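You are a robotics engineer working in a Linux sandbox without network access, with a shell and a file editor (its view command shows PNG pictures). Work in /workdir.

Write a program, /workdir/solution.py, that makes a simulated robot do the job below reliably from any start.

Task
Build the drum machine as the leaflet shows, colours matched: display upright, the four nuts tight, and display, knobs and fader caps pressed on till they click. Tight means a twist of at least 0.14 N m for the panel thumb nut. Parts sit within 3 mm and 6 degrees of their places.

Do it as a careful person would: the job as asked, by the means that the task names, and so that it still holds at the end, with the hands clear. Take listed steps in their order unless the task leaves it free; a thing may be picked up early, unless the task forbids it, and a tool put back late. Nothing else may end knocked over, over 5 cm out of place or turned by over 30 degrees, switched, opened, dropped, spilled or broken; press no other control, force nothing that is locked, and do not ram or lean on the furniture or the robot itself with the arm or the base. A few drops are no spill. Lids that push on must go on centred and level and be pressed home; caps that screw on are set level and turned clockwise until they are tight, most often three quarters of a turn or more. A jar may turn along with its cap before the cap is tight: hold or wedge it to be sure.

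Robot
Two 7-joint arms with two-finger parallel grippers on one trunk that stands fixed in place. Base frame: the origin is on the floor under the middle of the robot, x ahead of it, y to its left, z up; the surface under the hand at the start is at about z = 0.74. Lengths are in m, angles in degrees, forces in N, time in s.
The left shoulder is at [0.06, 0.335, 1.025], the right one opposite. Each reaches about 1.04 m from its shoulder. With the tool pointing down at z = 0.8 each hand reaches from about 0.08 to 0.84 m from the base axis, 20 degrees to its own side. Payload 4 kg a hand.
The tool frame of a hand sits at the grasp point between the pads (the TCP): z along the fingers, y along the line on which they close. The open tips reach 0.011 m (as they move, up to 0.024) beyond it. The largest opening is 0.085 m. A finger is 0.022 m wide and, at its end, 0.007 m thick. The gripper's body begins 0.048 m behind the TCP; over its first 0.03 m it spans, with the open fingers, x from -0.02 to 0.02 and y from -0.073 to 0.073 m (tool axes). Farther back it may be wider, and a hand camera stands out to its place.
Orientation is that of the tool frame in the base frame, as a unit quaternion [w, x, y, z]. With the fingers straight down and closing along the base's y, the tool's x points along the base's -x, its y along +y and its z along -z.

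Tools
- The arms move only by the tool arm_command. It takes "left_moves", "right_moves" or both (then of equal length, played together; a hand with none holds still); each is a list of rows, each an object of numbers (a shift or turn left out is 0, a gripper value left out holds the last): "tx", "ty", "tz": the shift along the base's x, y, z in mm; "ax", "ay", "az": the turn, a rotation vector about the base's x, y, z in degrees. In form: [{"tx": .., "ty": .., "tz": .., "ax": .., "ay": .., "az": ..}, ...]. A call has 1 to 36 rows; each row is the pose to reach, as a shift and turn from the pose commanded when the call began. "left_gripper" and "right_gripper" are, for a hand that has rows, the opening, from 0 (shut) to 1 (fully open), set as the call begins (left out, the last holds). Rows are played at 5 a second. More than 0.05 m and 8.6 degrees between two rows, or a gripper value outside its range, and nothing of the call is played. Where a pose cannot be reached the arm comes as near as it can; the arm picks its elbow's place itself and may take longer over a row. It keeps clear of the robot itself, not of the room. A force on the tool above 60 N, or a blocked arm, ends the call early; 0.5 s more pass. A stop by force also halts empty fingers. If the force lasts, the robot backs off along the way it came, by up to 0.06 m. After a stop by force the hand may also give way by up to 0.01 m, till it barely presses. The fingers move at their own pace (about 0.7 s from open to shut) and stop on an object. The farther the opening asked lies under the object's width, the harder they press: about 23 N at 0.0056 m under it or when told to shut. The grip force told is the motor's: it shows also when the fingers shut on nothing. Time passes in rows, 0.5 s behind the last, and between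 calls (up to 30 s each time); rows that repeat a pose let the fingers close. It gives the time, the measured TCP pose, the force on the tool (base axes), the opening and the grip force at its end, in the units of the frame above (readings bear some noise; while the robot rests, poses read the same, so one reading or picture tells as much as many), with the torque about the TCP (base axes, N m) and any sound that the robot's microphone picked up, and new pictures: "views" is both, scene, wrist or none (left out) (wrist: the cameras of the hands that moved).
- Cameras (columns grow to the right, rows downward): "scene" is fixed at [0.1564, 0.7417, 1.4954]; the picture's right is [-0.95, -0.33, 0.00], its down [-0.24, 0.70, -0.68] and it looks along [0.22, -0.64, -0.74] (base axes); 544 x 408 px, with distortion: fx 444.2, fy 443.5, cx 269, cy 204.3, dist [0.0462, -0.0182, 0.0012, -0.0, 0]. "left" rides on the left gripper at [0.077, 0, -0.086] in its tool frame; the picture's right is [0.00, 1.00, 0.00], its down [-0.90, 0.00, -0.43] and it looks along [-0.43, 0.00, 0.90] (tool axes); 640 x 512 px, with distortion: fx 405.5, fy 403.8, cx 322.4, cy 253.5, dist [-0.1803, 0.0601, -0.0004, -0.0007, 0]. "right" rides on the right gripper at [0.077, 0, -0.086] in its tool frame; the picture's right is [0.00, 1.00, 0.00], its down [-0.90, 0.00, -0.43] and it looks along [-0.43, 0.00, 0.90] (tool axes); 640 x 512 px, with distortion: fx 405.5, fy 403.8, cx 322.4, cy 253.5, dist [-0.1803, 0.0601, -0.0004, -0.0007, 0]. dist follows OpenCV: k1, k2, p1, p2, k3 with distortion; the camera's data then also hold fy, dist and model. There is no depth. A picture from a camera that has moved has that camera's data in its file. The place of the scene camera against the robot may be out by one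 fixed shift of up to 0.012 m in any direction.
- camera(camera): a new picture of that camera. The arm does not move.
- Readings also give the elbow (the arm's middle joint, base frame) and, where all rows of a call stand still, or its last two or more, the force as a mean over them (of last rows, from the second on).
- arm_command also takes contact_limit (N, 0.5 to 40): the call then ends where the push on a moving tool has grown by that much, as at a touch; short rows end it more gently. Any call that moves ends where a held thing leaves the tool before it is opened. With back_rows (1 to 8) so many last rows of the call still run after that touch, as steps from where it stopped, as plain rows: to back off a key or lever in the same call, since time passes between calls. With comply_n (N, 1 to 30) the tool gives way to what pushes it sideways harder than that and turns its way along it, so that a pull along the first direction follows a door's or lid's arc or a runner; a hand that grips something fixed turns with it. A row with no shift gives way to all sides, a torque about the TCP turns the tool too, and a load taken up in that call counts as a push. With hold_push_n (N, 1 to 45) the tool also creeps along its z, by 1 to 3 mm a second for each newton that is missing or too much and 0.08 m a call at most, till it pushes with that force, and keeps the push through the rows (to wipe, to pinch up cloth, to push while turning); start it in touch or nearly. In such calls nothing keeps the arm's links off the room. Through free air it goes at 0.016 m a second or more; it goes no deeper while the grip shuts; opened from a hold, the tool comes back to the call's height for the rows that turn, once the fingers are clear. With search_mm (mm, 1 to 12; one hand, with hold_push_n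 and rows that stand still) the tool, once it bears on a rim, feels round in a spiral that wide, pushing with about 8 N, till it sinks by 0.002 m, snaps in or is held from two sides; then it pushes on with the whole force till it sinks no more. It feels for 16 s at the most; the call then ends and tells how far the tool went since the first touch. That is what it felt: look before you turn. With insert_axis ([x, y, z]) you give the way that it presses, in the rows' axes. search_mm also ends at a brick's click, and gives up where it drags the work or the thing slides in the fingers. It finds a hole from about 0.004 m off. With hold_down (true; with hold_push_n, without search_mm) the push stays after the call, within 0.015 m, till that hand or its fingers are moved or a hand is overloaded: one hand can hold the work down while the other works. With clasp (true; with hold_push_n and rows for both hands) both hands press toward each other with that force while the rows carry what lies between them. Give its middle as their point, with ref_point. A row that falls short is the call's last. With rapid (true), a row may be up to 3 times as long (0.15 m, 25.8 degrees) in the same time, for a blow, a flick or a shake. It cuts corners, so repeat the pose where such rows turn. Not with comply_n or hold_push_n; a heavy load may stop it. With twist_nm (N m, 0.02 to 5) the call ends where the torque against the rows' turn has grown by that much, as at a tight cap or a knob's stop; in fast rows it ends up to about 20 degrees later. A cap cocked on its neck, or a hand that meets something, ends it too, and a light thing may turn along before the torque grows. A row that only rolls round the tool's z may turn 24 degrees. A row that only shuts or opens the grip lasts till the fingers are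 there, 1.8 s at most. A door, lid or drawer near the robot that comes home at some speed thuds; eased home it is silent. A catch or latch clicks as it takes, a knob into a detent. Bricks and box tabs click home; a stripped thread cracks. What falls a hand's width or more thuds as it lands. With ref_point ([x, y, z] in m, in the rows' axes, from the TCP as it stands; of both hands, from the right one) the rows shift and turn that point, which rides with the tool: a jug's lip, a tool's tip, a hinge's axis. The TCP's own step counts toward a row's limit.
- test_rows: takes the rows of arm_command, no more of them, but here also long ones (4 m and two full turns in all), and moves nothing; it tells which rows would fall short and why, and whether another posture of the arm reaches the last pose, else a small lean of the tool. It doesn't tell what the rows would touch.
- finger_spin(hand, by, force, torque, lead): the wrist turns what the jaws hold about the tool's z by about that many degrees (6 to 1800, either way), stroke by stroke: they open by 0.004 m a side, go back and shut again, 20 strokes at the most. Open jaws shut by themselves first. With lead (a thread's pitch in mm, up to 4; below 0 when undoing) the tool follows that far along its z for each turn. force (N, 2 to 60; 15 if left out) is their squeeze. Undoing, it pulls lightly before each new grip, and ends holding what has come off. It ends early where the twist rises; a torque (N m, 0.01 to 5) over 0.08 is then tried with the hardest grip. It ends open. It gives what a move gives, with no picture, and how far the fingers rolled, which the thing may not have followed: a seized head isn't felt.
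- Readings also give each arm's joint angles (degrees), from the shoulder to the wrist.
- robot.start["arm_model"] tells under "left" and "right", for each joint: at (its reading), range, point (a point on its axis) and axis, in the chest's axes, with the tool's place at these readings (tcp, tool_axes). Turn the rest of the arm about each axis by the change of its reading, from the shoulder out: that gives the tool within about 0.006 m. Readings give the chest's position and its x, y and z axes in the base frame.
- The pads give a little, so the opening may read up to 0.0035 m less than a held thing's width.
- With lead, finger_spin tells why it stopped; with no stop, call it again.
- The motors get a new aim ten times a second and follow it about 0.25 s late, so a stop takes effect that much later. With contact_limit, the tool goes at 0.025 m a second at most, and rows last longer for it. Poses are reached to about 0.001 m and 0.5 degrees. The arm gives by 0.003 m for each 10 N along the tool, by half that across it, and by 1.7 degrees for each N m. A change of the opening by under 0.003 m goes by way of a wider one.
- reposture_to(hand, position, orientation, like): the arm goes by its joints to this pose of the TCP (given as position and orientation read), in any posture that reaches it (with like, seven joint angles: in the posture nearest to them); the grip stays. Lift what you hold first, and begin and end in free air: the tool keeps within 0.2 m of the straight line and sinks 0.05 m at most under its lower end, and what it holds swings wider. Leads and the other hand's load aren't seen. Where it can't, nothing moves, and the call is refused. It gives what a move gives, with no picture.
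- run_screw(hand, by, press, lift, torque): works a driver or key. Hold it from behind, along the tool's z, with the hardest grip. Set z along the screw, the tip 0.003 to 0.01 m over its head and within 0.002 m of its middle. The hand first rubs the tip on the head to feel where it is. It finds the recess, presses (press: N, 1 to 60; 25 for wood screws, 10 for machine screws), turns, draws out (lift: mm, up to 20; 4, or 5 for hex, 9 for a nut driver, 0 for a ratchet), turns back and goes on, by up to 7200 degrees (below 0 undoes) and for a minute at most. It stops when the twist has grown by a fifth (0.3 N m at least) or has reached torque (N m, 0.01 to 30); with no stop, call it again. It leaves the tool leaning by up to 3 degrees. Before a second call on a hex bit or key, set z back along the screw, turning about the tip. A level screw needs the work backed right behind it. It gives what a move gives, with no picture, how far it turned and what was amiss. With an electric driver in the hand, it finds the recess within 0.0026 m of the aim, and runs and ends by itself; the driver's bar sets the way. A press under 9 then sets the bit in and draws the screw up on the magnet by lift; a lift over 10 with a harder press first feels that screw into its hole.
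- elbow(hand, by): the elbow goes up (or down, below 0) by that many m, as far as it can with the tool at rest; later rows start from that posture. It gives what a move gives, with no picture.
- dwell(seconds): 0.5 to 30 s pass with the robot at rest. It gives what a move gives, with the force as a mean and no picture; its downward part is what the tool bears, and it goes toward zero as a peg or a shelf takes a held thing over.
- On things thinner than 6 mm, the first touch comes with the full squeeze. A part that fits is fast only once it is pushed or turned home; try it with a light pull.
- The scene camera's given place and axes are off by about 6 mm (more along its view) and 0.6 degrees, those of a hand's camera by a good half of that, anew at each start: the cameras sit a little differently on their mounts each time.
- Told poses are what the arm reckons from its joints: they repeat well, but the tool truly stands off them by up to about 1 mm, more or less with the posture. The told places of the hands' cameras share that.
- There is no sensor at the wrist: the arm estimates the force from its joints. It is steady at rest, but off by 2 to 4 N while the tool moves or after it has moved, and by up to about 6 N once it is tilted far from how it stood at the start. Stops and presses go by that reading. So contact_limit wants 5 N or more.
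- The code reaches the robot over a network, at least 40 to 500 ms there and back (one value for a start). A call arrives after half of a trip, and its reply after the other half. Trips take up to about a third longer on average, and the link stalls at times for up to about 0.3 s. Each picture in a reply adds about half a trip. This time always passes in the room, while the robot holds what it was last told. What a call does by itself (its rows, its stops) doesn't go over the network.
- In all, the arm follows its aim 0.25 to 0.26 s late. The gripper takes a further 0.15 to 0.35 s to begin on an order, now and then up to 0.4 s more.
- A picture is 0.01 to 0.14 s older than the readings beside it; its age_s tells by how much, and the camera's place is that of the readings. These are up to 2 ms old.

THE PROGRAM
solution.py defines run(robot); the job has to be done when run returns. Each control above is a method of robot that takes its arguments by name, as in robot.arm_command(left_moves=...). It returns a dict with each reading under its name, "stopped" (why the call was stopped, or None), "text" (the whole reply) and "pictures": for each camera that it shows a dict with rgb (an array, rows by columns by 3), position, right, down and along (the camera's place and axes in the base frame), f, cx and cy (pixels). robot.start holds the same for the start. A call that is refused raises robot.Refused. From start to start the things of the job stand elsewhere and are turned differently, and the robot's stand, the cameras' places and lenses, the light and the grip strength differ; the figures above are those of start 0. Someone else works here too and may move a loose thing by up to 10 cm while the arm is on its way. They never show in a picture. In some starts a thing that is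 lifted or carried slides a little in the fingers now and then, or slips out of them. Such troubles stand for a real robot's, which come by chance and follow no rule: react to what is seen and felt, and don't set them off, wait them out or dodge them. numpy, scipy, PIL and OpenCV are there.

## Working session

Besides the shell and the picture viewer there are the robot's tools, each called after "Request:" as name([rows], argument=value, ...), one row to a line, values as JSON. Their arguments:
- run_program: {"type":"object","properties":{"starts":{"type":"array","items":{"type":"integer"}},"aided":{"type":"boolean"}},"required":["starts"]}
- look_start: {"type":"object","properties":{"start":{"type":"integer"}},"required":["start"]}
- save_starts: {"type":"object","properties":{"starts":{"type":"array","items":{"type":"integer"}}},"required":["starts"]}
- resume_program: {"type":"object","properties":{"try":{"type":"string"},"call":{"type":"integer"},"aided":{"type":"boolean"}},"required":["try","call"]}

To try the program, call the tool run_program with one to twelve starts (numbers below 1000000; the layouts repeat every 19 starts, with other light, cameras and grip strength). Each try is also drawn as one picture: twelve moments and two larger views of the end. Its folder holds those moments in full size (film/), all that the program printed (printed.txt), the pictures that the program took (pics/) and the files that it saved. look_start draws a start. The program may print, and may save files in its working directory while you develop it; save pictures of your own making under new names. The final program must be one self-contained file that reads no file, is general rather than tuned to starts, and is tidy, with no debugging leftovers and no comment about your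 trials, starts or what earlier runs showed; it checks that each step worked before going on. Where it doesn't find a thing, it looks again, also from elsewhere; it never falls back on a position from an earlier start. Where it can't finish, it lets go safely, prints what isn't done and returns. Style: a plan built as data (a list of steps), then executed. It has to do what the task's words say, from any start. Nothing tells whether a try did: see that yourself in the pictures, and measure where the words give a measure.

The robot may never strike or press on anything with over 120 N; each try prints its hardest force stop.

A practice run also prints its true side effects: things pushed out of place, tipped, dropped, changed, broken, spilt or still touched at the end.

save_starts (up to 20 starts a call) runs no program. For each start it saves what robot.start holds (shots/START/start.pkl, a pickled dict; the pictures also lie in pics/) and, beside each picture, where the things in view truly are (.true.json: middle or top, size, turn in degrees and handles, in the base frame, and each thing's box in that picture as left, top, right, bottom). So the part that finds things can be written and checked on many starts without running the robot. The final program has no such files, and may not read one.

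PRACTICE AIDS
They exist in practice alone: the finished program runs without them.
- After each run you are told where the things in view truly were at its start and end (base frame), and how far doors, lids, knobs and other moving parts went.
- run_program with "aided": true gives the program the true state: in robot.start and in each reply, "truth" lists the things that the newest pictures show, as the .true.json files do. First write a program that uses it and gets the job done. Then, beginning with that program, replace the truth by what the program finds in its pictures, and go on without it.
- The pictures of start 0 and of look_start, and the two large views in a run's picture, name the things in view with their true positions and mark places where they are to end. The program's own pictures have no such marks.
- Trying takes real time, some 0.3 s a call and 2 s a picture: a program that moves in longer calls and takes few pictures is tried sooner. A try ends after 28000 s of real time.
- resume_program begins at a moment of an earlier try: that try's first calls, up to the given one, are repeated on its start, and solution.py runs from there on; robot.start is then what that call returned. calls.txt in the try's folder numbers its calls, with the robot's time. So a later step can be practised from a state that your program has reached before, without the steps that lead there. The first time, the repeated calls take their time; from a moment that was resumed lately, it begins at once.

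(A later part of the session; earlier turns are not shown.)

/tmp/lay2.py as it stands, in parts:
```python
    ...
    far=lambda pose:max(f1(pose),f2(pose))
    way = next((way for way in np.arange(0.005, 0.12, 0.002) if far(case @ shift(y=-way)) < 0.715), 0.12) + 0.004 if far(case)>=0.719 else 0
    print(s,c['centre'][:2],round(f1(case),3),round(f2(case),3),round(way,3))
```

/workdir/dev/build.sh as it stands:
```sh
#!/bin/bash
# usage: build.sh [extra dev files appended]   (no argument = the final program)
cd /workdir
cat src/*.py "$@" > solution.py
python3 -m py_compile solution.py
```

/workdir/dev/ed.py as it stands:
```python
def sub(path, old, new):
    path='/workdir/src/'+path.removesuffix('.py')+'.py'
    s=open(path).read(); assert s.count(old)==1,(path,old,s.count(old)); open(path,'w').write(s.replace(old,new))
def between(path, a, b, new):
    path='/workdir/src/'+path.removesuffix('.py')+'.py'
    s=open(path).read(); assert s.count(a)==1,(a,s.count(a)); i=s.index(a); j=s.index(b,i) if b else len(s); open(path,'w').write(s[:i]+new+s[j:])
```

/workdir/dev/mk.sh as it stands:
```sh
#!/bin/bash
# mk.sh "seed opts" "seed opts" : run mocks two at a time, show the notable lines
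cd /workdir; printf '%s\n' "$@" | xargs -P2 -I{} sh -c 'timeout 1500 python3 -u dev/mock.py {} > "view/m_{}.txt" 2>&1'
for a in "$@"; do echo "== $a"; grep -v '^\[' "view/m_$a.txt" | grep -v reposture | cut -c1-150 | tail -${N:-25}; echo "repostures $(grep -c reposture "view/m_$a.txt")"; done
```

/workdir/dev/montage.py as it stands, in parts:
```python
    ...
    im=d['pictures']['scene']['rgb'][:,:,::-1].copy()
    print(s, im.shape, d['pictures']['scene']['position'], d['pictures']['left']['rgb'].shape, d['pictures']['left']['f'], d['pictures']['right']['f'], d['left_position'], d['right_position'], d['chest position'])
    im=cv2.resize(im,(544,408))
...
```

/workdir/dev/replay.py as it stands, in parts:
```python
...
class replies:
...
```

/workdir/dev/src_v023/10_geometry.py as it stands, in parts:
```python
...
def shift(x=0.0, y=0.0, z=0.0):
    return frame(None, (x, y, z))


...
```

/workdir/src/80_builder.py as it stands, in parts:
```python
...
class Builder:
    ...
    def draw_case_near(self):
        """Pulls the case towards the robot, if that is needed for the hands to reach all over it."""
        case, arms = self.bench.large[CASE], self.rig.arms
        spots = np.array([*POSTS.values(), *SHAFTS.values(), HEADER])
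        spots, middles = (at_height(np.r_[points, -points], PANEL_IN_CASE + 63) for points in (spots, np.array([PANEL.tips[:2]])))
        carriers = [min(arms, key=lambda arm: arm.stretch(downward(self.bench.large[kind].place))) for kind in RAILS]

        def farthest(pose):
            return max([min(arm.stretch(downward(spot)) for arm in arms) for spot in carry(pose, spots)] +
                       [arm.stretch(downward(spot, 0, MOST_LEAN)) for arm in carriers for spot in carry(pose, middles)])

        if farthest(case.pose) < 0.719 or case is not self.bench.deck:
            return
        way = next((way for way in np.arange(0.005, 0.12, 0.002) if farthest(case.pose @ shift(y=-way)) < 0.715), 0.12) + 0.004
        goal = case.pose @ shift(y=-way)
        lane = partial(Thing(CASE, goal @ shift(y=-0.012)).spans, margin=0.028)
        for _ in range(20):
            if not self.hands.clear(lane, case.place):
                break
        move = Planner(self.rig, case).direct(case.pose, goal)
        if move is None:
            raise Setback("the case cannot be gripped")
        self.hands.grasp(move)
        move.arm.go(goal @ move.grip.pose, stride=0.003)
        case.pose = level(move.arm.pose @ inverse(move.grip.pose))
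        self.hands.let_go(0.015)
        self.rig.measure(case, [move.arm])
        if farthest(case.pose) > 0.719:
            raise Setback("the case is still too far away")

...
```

```bash
cd /workdir; grep -n "case \[" runs/023_start48/log.txt runs/020_start10/log.txt| cut -c1-120; awk '/STEP make the case/,/STEP fit the rear red/' runs/023_start48/log.txt | cut -c1-170 | tail -32; grep "nut.*: \|seen.*nut" runs/023_start48/log.txt | cut -c1-150 | head; ls runs/023_start48; cat runs/023_start48/printed.txt
```

```text
runs/023_start48/log.txt:8:[107 #23]   case [682.1, -10.0, 748.7] hd-89.9 t0.0 stock 19: k21@463,176 k19@432,-151 k15@48
runs/020_start10/log.txt:7:[98 #22]   case [681.6, -9.4, 748.7] hd-89.5 t0.0 stock 19: k20@465,177 k16@432,-152 k15@483,
[107 #23] STEP make the case ready
[119 #25]     seen 2v at [540, -23, 758]: 1.96 e0.76 blue knob [539, -24, 757] t0 | 1.55 e0.82 blue knob [539, -24, 756] t180
[127 #27]     seen 2v at [535, 116, 758]: 1.73 e0.73 orange pad [534, 115, 759] t1 | 0.80 e0.26 orange pad [536, 116, 757] t54
[136 #29]     seen 2v at [522, -149, 758]: 2.01 e0.80 yellow knob [522, -150, 757] t1 | 1.54 e0.86 yellow knob [522, -150, 756] t180
[136 #29]   removal blue knob [539, -24, 758] t0: [520.0, -218.0, 749.2] hd-30.0 t0.0
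[145 #31]     reposture left  [299.0, 580.9, 1029.8] F [0.8, 0.8, -1.5] w 0.0851 []
[155 #33]     confirm s0.68 [-0.6, 1.9, -0.0] hd-3.4 t0.0
[160 #35]     grasped w0.0173
[167 #38]     reposture right  [519.8, -218.9, 897.0] F [-0.8, -0.3, 0.9] w 0.0173 []
[175 #42]   removal orange pad [534, 115, 759] t0: [544.0, 246.0, 749.2] hd30.0 t0.0
[187 #44]     reposture right  [299.9, -581.4, 1030.4] F [0.5, -0.9, 0.7] w 0.0253 []
[195 #45]     confirm s0.83 [0.3, -0.4, -0.0] hd0.2 t0.0
[200 #47]     grasped w0.026
[210 #52]   removal yellow knob [522, -150, 758] t0: [564.0, -254.0, 749.2] hd0.0 t0.0
[227 #55]     confirm s0.82 [-0.0, 2.1, -0.0] hd4.7 t0.0
[232 #57]     grasped w0.0179
[247 #63]     confirm>deck s0.74 [-2.5, -2.0, -0.1] hd0.1 t0.0
[252 #65]     grasped w0.0028
[271 #71]     measure>deck s0.81 [-0.0, 0.0, -1.1] hd-0.0 t0.0
[285 #75]   lettering True
[285 #75] STEP fit the board
[285 #75]   plan  board [701, 280, 776] t0: left seat cost0.9 w0.057/0.065 lean0
[307 #79]     measure>deck s0.80 [2.4, 0.9, -0.1] hd-0.0 t0.0
[312 #80]     confirm>deck s0.79 [0.1, -0.3, 0.2] hd0.0 t0.1
[317 #82]     grasped w0.0568
[322 #84]     in hand [-0.1, -0.2, -0.2] hd-0.0 t0.3
[324 #85]     in hand [-0.1, -0.2, -0.2] hd-0.0 t0.3
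[327 #86]     lowered True [-0.1, 0.3, 1.0] hd-0.1 t0.4 F[1.4, -0.5, 2.2]
[341 #91]     measure>deck s0.82 [-0.2, -0.1, 0.7] hd-0.1 t0.1
[341 #91]     measure>deck s0.80 [0.0, 0.0, 0.1] hd0.0 t0.0
[341 #91] STEP fit the rear red pad
[713 #213]     seen 2v at [470, 21, 754]: 1.90 e0.73 yellow nut [471, 20, 755] t3 | 1.79 e0.63 yellow nut [471, 20, 755] t5
[713 #213]   plan yellow nut [471, 20, 755] t0: left seat cost0.3 w0.019/0.027 lean0
[898 #254]     seen 2v at [445, -227, 749]: 1.91 e0.72 yellow nut [445, -229, 746] t3 | 1.79 e0.62 yellow nut [446, -229, 745] t5
[898 #254]   plan yellow nut [445, -229, 746] t0: left seat cost0.3 w0.019/0.027 lean0
[1103 #305]     seen 2v at [794, 61, 754]: 1.87 e0.68 yellow nut [794, 59, 755] t2 | 1.83 e0.64 yellow nut [794, 59, 755] t3
[1103 #305]   plan yellow nut [794, 59, 755] t0: left stage [504.0, 18.0, 749.2] hd-30.0 t0.0 cost1.4 w0.019/0.027 lean15
[1137 #316]     seen 2v at [504, 18, 756]: 1.89 e0.72 yellow nut [504, 18, 755] t3 | 1.89 e0.71 yellow nut [504, 18, 755] t3
[1137 #316]   plan yellow nut [504, 18, 755] t0: left seat cost0.2 w0.019/0.027 lean0
[1390 #359]     seen 2v at [805, 14, 749]: 1.91 e0.73 yellow nut [804, 16, 749] t50 | 1.19 e0.46 yellow nut [806, 16, 748] t23
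[1390 #359]   plan yellow nut [804, 16, 749] t50: left stage [504.0, 12.4, 759.1] hd0.0 t90.0 cost1.3 w0.019/0.028 lean25
calls.txt
film
film.png
log.txt
pics
printed.txt
replies.pkl
solution.py
The drum machine is built.
time 1938.8
```

```bash
cd /workdir/dev; python3 - <<'EOF'
from replay import *
R=replies('023_start48')
for n in range(63,68): print(n,np.round(np.array(R.all[n]['right_position'])*1e3,1),np.round(np.array(R.all[n]['left_position'])*1e3,1))
EOF
grep -n "fell short\|out of reach" ../runs/02[0-3]_*/log.txt | grep -v start55 | cut -c1-200 | head -20
```

```text
63 [598.4 -11.6 836.1] [ 299.4  580.5 1030.1]
64 [596.   -9.  785.3] [ 299.4  580.5 1030.1]
65 [596.1  -8.9 785.3] [ 299.4  580.5 1030.1]
66 [547.3 -12.5 786.2] [ 299.6  580.5 1030.1]
67 [547.2 -12.6 786.2] [ 299.4  580.5 1030.1]
../runs/020_start0/log.txt:258:[1737 #325] !! SETBACK the arm fell short
../runs/020_start0/log.txt:261:[1750 #330] !! SETBACK the arm fell short
../runs/020_start0/log.txt:264:[1762 #335] !! SETBACK the arm fell short
../runs/020_start0/log.txt:267:[1775 #340] !! SETBACK the arm fell short
../runs/020_start0/log.txt:270:[1788 #345] !! SETBACK the arm fell short
../runs/020_start0/log.txt:273:[1800 #350] !! SETBACK the arm fell short
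```

```bash
cd /workdir/dev; python3 - <<'EOF'
from ed import *
sub('80_builder','''        way = next((way for way in np.arange(0.005, 0.12, 0.002) if farthest(case.pose @ shift(y=-way)) < 0.715), 0.12) + 0.004
''','''        way = next((way for way in np.arange(0.005, 0.12, 0.001) if farthest(case.pose @ shift(y=-way)) < 0.7165), 0.12)
''')
EOF
sed -i 's/0.005, 0.12, 0.002) if far(case @ shift(y=-way)) < 0.715), 0.12) + 0.004/0.005, 0.12, 0.001) if far(case @ shift(y=-way)) < 0.7165), 0.12)/' /tmp/lay2.py; python3 /tmp/lay2.py | grep -v " 0$"; sed -n 1,200p mock.py | cut -c1-200 | head -150
```

```text
10 [0.68, -0.01] 0.756 0.681 0.046
12 [0.642, 0.155] 0.731 0.732 0.021
import sys,time,pickle,glob,types,os
os.environ['OMP_NUM_THREADS']=os.environ['OPENBLAS_NUM_THREADS']='1'
for _f in sorted(glob.glob('/workdir/src/*.py')): exec(compile(open(_f).read(),_f,'exec'))
cv2.setNumThreads(1)
RGB={RED:(200,35,30),ORANGE:(235,115,25),YELLOW:(240,205,30),GREEN:(25,140,62),BLUE:(30,80,210),BLACK:(27,27,29),CREAM:(197,189,165),WOOD:(183,163,122),BLUE_MAT:(115,133,148)}
DARK,WHITE=(12,12,12),(225,225,220)
def mark(o,z,c): return (Solid(o,z-.06,z+.06),c)
def skinned(kind,col):
    S=[(s,RGB[col]) for s in kind.shape.solids]
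    if kind is NUT: S+=[mark(circle(5.4),z,(70,55,10)) for z in (0,12.8)]
    if kind is KNOB: S+=[mark(circle(6.5),0,tuple(c//3 for c in RGB[col]))]
    if kind is CAP: S+=[mark(oblong(11,2),15,WHITE)]
    if kind is DISPLAY: S+=[mark(oblong(30.2,2.5,0,-8),17.2,WHITE),mark(oblong(28,13,0,1.5),17.2,(45,22,22)),mark(oblong(22.6,7.6),0,DARK)]
    if kind is CASE:
        S=[(s,(120,65,25) if i<2 else (170,150,80) if i>6 else (45,45,48)) for i,(s,c) in enumerate(S)]
        S+=[(Solid(oblong(2,.2,x,-85),12,20),WHITE) for x in range(-108,-27,5)]
    if kind is BOARD: S=[S[0]]+[(s,(40,40,40) if i<4 else (150,150,150)) for i,(s,c) in enumerate(S[1:])]+[mark(circle(6,*at),0,DARK) for at in POSTS.values()]
    if kind is PANEL:
        S=[S[0]]+[(s,(150,150,155)) for s,c in S[1:]]
        for at in SHAFTS.values(): S+=[(Solid(circle(25.8,*at),0,.03),DARK),(Solid(circle(21.2,*at),0,.05),RGB[CREAM]),mark(circle(9,*at),.02,DARK)]
        S+=[mark(o,0,(60,70,70)) for o in [circle(5.2,*at) for at in POSTS.values()]+[oblong(28.1,28.1,*at) for at in STEMS]+[oblong(38.4,24.4,*HEADER)]+[oblong(5.4,47.5,x,-28) for x,_ in LEVERS.value
    return S
class Body:
    def __init__(s,kind,col,pose,skin_=None):
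        s.kind,s.col,s.pose=kind,col,pose; s.skin=skin_ or skinned(kind,col); s.solids=kind.shape.solids if kind else [x for x,_ in s.skin]
        s.seat=None; s.home=False; s.turns=0; s.hitable=True
        s.points=skin(s.solids,.002 if kind in SMALL_KINDS else .004) if kind in SMALL_KINDS+(BOARD,PANEL,CASE) else np.zeros((0,3))
    def depth(s,P):
        Q=carry(inverse(s.pose),P); lo,hi=Q.min(0),Q.max(0); d=-1
        for x in s.solids:
            if (x.corners.max(0)>lo).all() and (x.corners.min(0)<hi).all(): d=max(d,x.depth(Q).max())
        return d
class Refused(Exception): pass
def heightmap(bodies,c,r):
    n=int(2*r/.0005); Hm=np.full((n,n),.74,np.float32); low=c[:2]-r
    for C in sorted((carry(o.pose,x.corners) for o in bodies for x in o.solids),key=lambda C:C[:,2].max()):
        cv2.fillConvexPoly(Hm,cv2.convexHull((16*(C[:,1::-1]-low[::-1])/.0005).astype(np.int32)),float(C[:,2].max()),shift=4)
    return lambda P:Hm[tuple(np.clip(((P[:,:2]-low)/.0005).round().astype(int),0,n-1).T)]
def topple(b,others,rng):
    """lets the body sink to a local minimum of its height"""
    mid=b.kind.core; c=carry(b.pose,mid); R=b.pose[:3,:3]; under=heightmap(others,c,b.kind.size.max()*.7+.03); P=b.points-mid; big=b.kind in RAILS
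    def z(c,R): Q=P@R.T+np.r_[c[:2],0]; return (under(Q)-Q[:,2]).max()
    best=z(c,R)
    for step in np.repeat([8,5,3,1.5,.5],150):
        w=rng.normal(size=3)*[1,1,.1 if big else .5]; R2=turn(w,step*rng.random()*(.4 if big else 1))@R; d=rng.normal(size=3)*step*.00008; z2=z(c+d,R2)
        if z2<best-.35*np.linalg.norm(d[:2]): best,R,c=z2,R2,c+d
    b.pose=frame(R,np.r_[c[:2],best+.0001]-R@mid)
class Mock:
    Refused=Refused
    def __init__(s,seed,trouble=''):
        s.rng=r=np.random.default_rng(seed); s.trouble=trouble; s.t=0; s.pics=0; s.calls=0; s.sound=None
        st=pickle.load(open('/workdir/shots/0/start.pkl','rb')); s.st=st
        s.h={}
        for h in HANDS:
            a=Arm(types.SimpleNamespace(start=st),h); p=st['pictures'][h]
            K=np.array([[p['f'],0,p['cx']],[0,p['fy'],p['cy']],[0,0,1]]); uv=np.stack(np.meshgrid(np.arange(640.),np.arange(512.)),-1).reshape(-1,1,2)
            f=cv2.undistortPointsIter(uv,K,p['dist'],None,None,(cv2.TERM_CRITERIA_COUNT,20,0))[:,0]
            s.h[h]=types.SimpleNamespace(a=a,cmd=a.pose,pose=a.pose,joints=a.joints,width=STROKE,held=None,rel=None,pic=p,view=View(p,a),rays=np.c_[f,np.ones(len(f))].reshape(512,640,3).astype(np.floa
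                err=nudge(np.eye(4),r.normal(size=6)*[.002,.002,.002,.004,.004,.004]),carry=0,bias=np.r_[r.normal(size=2)*.0008,0])
            s.h[h].cmd=s.h[h].pose=shift(*s.h[h].bias)@a.pose
        cx=[.53,.48,.60,.68][seed%4]; cy=r.uniform(-.03,.05); mx=cx-.064; R=turn(Z,-90); top=.7487
        s.mat=Body(MAT,BLUE_MAT,frame(R,(mx,cy,top)))
        table=Body(None,None,np.eye(4),[(Solid(oblong(800,1700,mx*1000-260+400,0),700,740),RGB[WOOD])])
        leaf=Body(None,None,np.eye(4),[(Solid(oblong(6,300,cx*1000+200,200),740,960,oblong(6,300,cx*1000+280,200)),(215,215,212))])
        s.case=Body(CASE,BLACK,frame(turn(Z,-90+r.uniform(-4,4)+180*(seed%5==3)),(cx,cy,top)))
        s.board=Body(BOARD,GREEN,frame(R,(cx+.02,cy+.29,.763))); s.panel=Body(PANEL,CREAM,frame(R,(cx+.017,cy-.29,.764)))
        s.fixed=[table,s.mat,leaf]+[Body(RAILS[b.kind],WOOD,b.pose.copy()) for b in (s.board,s.panel)]
        s.parts=[]; s.bodies=s.fixed+[s.case,s.board,s.panel]
        want=[(PAD,c) for c in (RED,ORANGE,YELLOW)*2]+[(DISPLAY,BLACK)]+[(NUT,YELLOW)]*4+[(KNOB,c) for c in SHAFTS]+[(CAP,BLACK)]*3
        odd={6:turn(X,90) if seed%2 else None,7:turn(X,90),8:turn(X,180) if seed%3==0 else None,12:turn(X,90) if seed%3==1 else None}
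        for i,(k,c) in enumerate(want):
            b=Body(k,c,None)
            for _ in range(999):
                y=cy+.42-i*.047+r.uniform(-.1,.1); x=r.uniform(max(.24,mx-.21),cx-.115)
                if i==7 and seed%2==0: x,y=cx+.127,cy+.04
                b.pose=frame(turn(Z,r.uniform(0,360))@(odd.get(i) if odd.get(i) is not None else np.eye(3)),(x,y,.76))
                if k is PAD and abs(x-(mx-.164))<.012: b.pose=frame(turn(Y,-20)@b.pose[:3,:3],(mx-.164-.004,y,.76))
                elif abs(x-(mx-.164))<.024: continue
                if all(np.linalg.norm(o.pose[:2,3]-b.pose[:2,3])>(.05 if PAD in(k,o.kind) or DISPLAY in (k,o.kind) else .034) for o in s.parts) and abs(y-cy)<.44: break
            s.fall(b); s.parts.append(b); s.bodies.append(b)
        s.start=s.reply(None,[]); s.start['arm_model']=st['arm_model']; s.start['pictures']={h:dict(st['pictures'][h],position=np.array(st['pictures'][h]['position'])+s.h[h].bias) for h in HANDS}
    def seats(s,b):
        base={BOARD:(s.case,[(0,0,14)]),PANEL:(s.case,[(0,0,29)]),PAD:(s.board,[(*a,0) for a in STEMS]),DISPLAY:(s.board,[(*HEADER,0)]),NUT:(s.case,[(*a,29) for a in POSTS.values()]),KNOB:(s.board,[(*
        for at in base[1] if base else ():
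            P=base[0].pose@shift(*np.array(at)*MM); off=inverse(P)@b.pose
            if np.linalg.norm(off[:2,3])<(.0012 if not s.search else .003) and tilt(off)<5 and (b.kind.turns is None or min(abs((heading(off)-t+90)%180-90) for t in b.kind.turns)<(4 if b.kind in SMALL
        return None,None
    search=False
    def fall(s,b):
        b.pose=shift(z=.03)@b.pose
        for step in (.002,.0001):
            while max(o.depth(carry(b.pose,b.points)-Z*step) for o in s.bodies if o is not b)<0 and b.pose[2,3]>.7: b.pose=shift(z=-step)@b.pose
    def topple(s,b): topple(b,[o for o in s.bodies if o is not b],s.rng); b.seat=None
    def settle(s,b):
        P,z=s.seats(b)
        if P is not None and z<.016:
            b.seat=P; b.pose=frame(level(b.pose)[:3,:3],P[:3,3]+Z*(0 if b.home or b.kind is PANEL else b.kind.rest)); return
        R=b.pose[:3,:3]; up=R[2]; c=carry(b.pose,b.kind.middle)
        if b.kind.turns is None and abs(up[2])<.7: n=unit(up*[1,1,0])
        else: k=2 if b.kind.turns is None else np.abs(up).argmax(); n=np.eye(3)[k]*np.sign(up[k])
        ax=np.cross(R@n,Z); R=turn(ax,np.degrees(np.arcsin(np.linalg.norm(ax))))@R
        b.pose=frame(R,c-R@b.kind.middle-Z*.02); s.fall(b)
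    def render(s,H):
        cam=H.pose@H.a.mount@H.err; img=np.full((512,640,3),22,np.float32); zb=np.full((512,640),9,np.float32)
        fingers=Body(None,None,H.pose,[(x,(70,70,72) if i%4<2 else (20,20,22)) for i,x in enumerate(finger_shape(H.width).solids)])
        for b in s.bodies+[fingers]:
            T=inverse(b.pose)@cam; Ti=inverse(T)
            for x,col in b.skin:
                C=carry(Ti,x.corners)
                if C[:,2].max()<.01: continue
                if x.radius>.045 or C[:,2].min()<.01: box=(0,0,640,512)
                else:
                    q=C[:,:2]/C[:,2:]
                    if (q.min(0)>1.05).any() or (q.max(0)<-1.05).any(): continue
                    u=H.view.pixels(np.c_[np.clip(q,-1.05,1.05),np.ones(len(q))]); box=np.clip(np.r_[u.min(0)-6,u.max(0)+6],0,[640,512,640,512]).astype(int)
                sl=np.s_[box[1]:box[3],box[0]:box[2]]
                if not zb[sl].size: continue
                rate=np.tensordot((x.normals@T[:3,:3]).astype(np.float32),H.rays[sl],(1,2)); room=(x.offsets-x.normals@T[:3,3]).astype(np.float32)
                t=room[:,None,None]/np.where(rate==0,1e-9,rate); tin=np.where(rate<0,t,-9); en=tin.max(0); hit=(en<np.where(rate>0,t,9).min(0))&(en>0)&(en<zb[sl])
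                if hit.any():
                    shade=.68+.32*np.clip(x.normals@b.pose[:3,:3].T@unit([.3,.2,1]),-.3,1)
                    img[sl][hit]=shade[tin[:,hit].argmax(0)][:,None]*col; zb[sl][hit]=en[hit]
        img=np.clip(cv2.GaussianBlur(img,(0,0),.8)+s.rng.normal(0,1.5,img.shape),0,255).astype(np.uint8)
        told=H.pose@H.a.mount; s.pics+=1; s.last=img
        return dict(H.pic,rgb=img,position=told[:3,3],right=told[:3,0],down=told[:3,1],along=told[:3,2])
    def reply(s,stop,views):
        s.t+=.85; s.calls+=1
        r={'stopped':stop,'text':(f'heard: {s.sound}\n' if s.sound else '')+(stop or ''),'time':s.t,'chest position':s.st['chest position'],'chest axes':s.st['chest axes'],'pictures':{h:s.render(s.h[h
        for h,H in s.h.items():
            x,y,z,w=Rotation.from_matrix(H.pose[:3,:3]).as_quat()
            r.update({h+'_position':(H.pose[:3,3]-H.bias).tolist(),h+'_orientation':[w,x,y,z],h+'_joint angles':list(H.joints),h+'_contact_force':[0,0,0],h+'_grip_width':H.width})
        return r
    def hits(s,H,pose):
        pts=carry(pose,np.concatenate(finger_skins(round(H.width/MM)))); b=H.held
        if pts[:,2].min()>.83 and pts[:,0].max()<s.case.pose[0,3]+.19: return None
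        for o in s.bodies:
            if o is not b and not(o is s.panel and abs(H.width-.02)<.008 and np.linalg.norm(carry(inverse(o.pose),pose[:3,3])[:2]+.006)<.003) and o.depth(pts)>.0004: return f'fingers on {o.kind.name i
        if b:
            b.pose=pose@H.rel; P,z=s.seats(b)
            if P is not None: return 'seat' if z<(0 if b.home else b.kind.rest)-(.001 if b.kind is PANEL else 0) else None
            for o in s.bodies:
                if o is not b and b is not s.case and max(o.depth(carry(b.pose,b.points)),b.depth(carry(o.pose,o.points)) if len(o.points) else -1)>.0004: return f'{b.kind.name} on {o.kind.name if o.k
    def put(s,H,pose):
        H.pose=pose
        if H.held: H.held.pose=pose@H.rel
    def grip(s,H,w):
        s.t+=.5
        if w>H.width:
            H.width=w
            if H.held: b,H.held=H.held,None; b is s.case or s.settle(b)
```

```bash
cd /workdir/dev; ./build.sh dev/trace.py; python3 -m pyflakes ../solution.py 2>/dev/null | head; time ./mk.sh "3 v" "5 v many drop move"
```

```text
== 3 v
The drum machine is built.
time 1816.1500000000806
END t=1816 calls=471 pics=189 cpu=115 bad=[]
repostures 0
== 5 v many drop move
fit the rear left nut: what the hand held has slipped out
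** [1225] moved nut
** [1241] drop nut at [0.433 0.035 0.784] 0
fit the rear left nut: what the hand held has slipped out
** [1689] moved nut
** [1695] moved nut
** [1717] drop nut at [ 0.362 -0.107  0.749] 0
fit the front right nut: what the hand held has slipped out
** [1736] moved nut
fit the front right nut: the nut is not where it was
** [1765] moved nut
fit the front right nut: the grip did not take
** [1781] moved knob
** [1803] drop nut at [ 0.372 -0.069  0.749] 0
fit the front right nut: what the hand held has slipped out
fit the yellow knob: the knob is not where it was
** [2218] moved knob
fit the yellow knob: the knob is not where it was
** [2251] drop knob at [0.498 0.033 0.787] 90
fit the yellow knob: what the hand held has slipped out
** [2440] drop fader cap at [ 0.344 -0.129  0.759] 90
fit the right fader cap: what the hand held has slipped out
The drum machine is built.
time 2517.449999999944
END t=2517 calls=723 pics=392 cpu=223 bad=[]
repostures 0
real	3m44.178s
user	5m22.584s
sys	0m15.221s
```

```bash
cd /workdir; cp -r src dev/src_v026; dev/build.sh dev/trace.py
```

```text
(no output)
```

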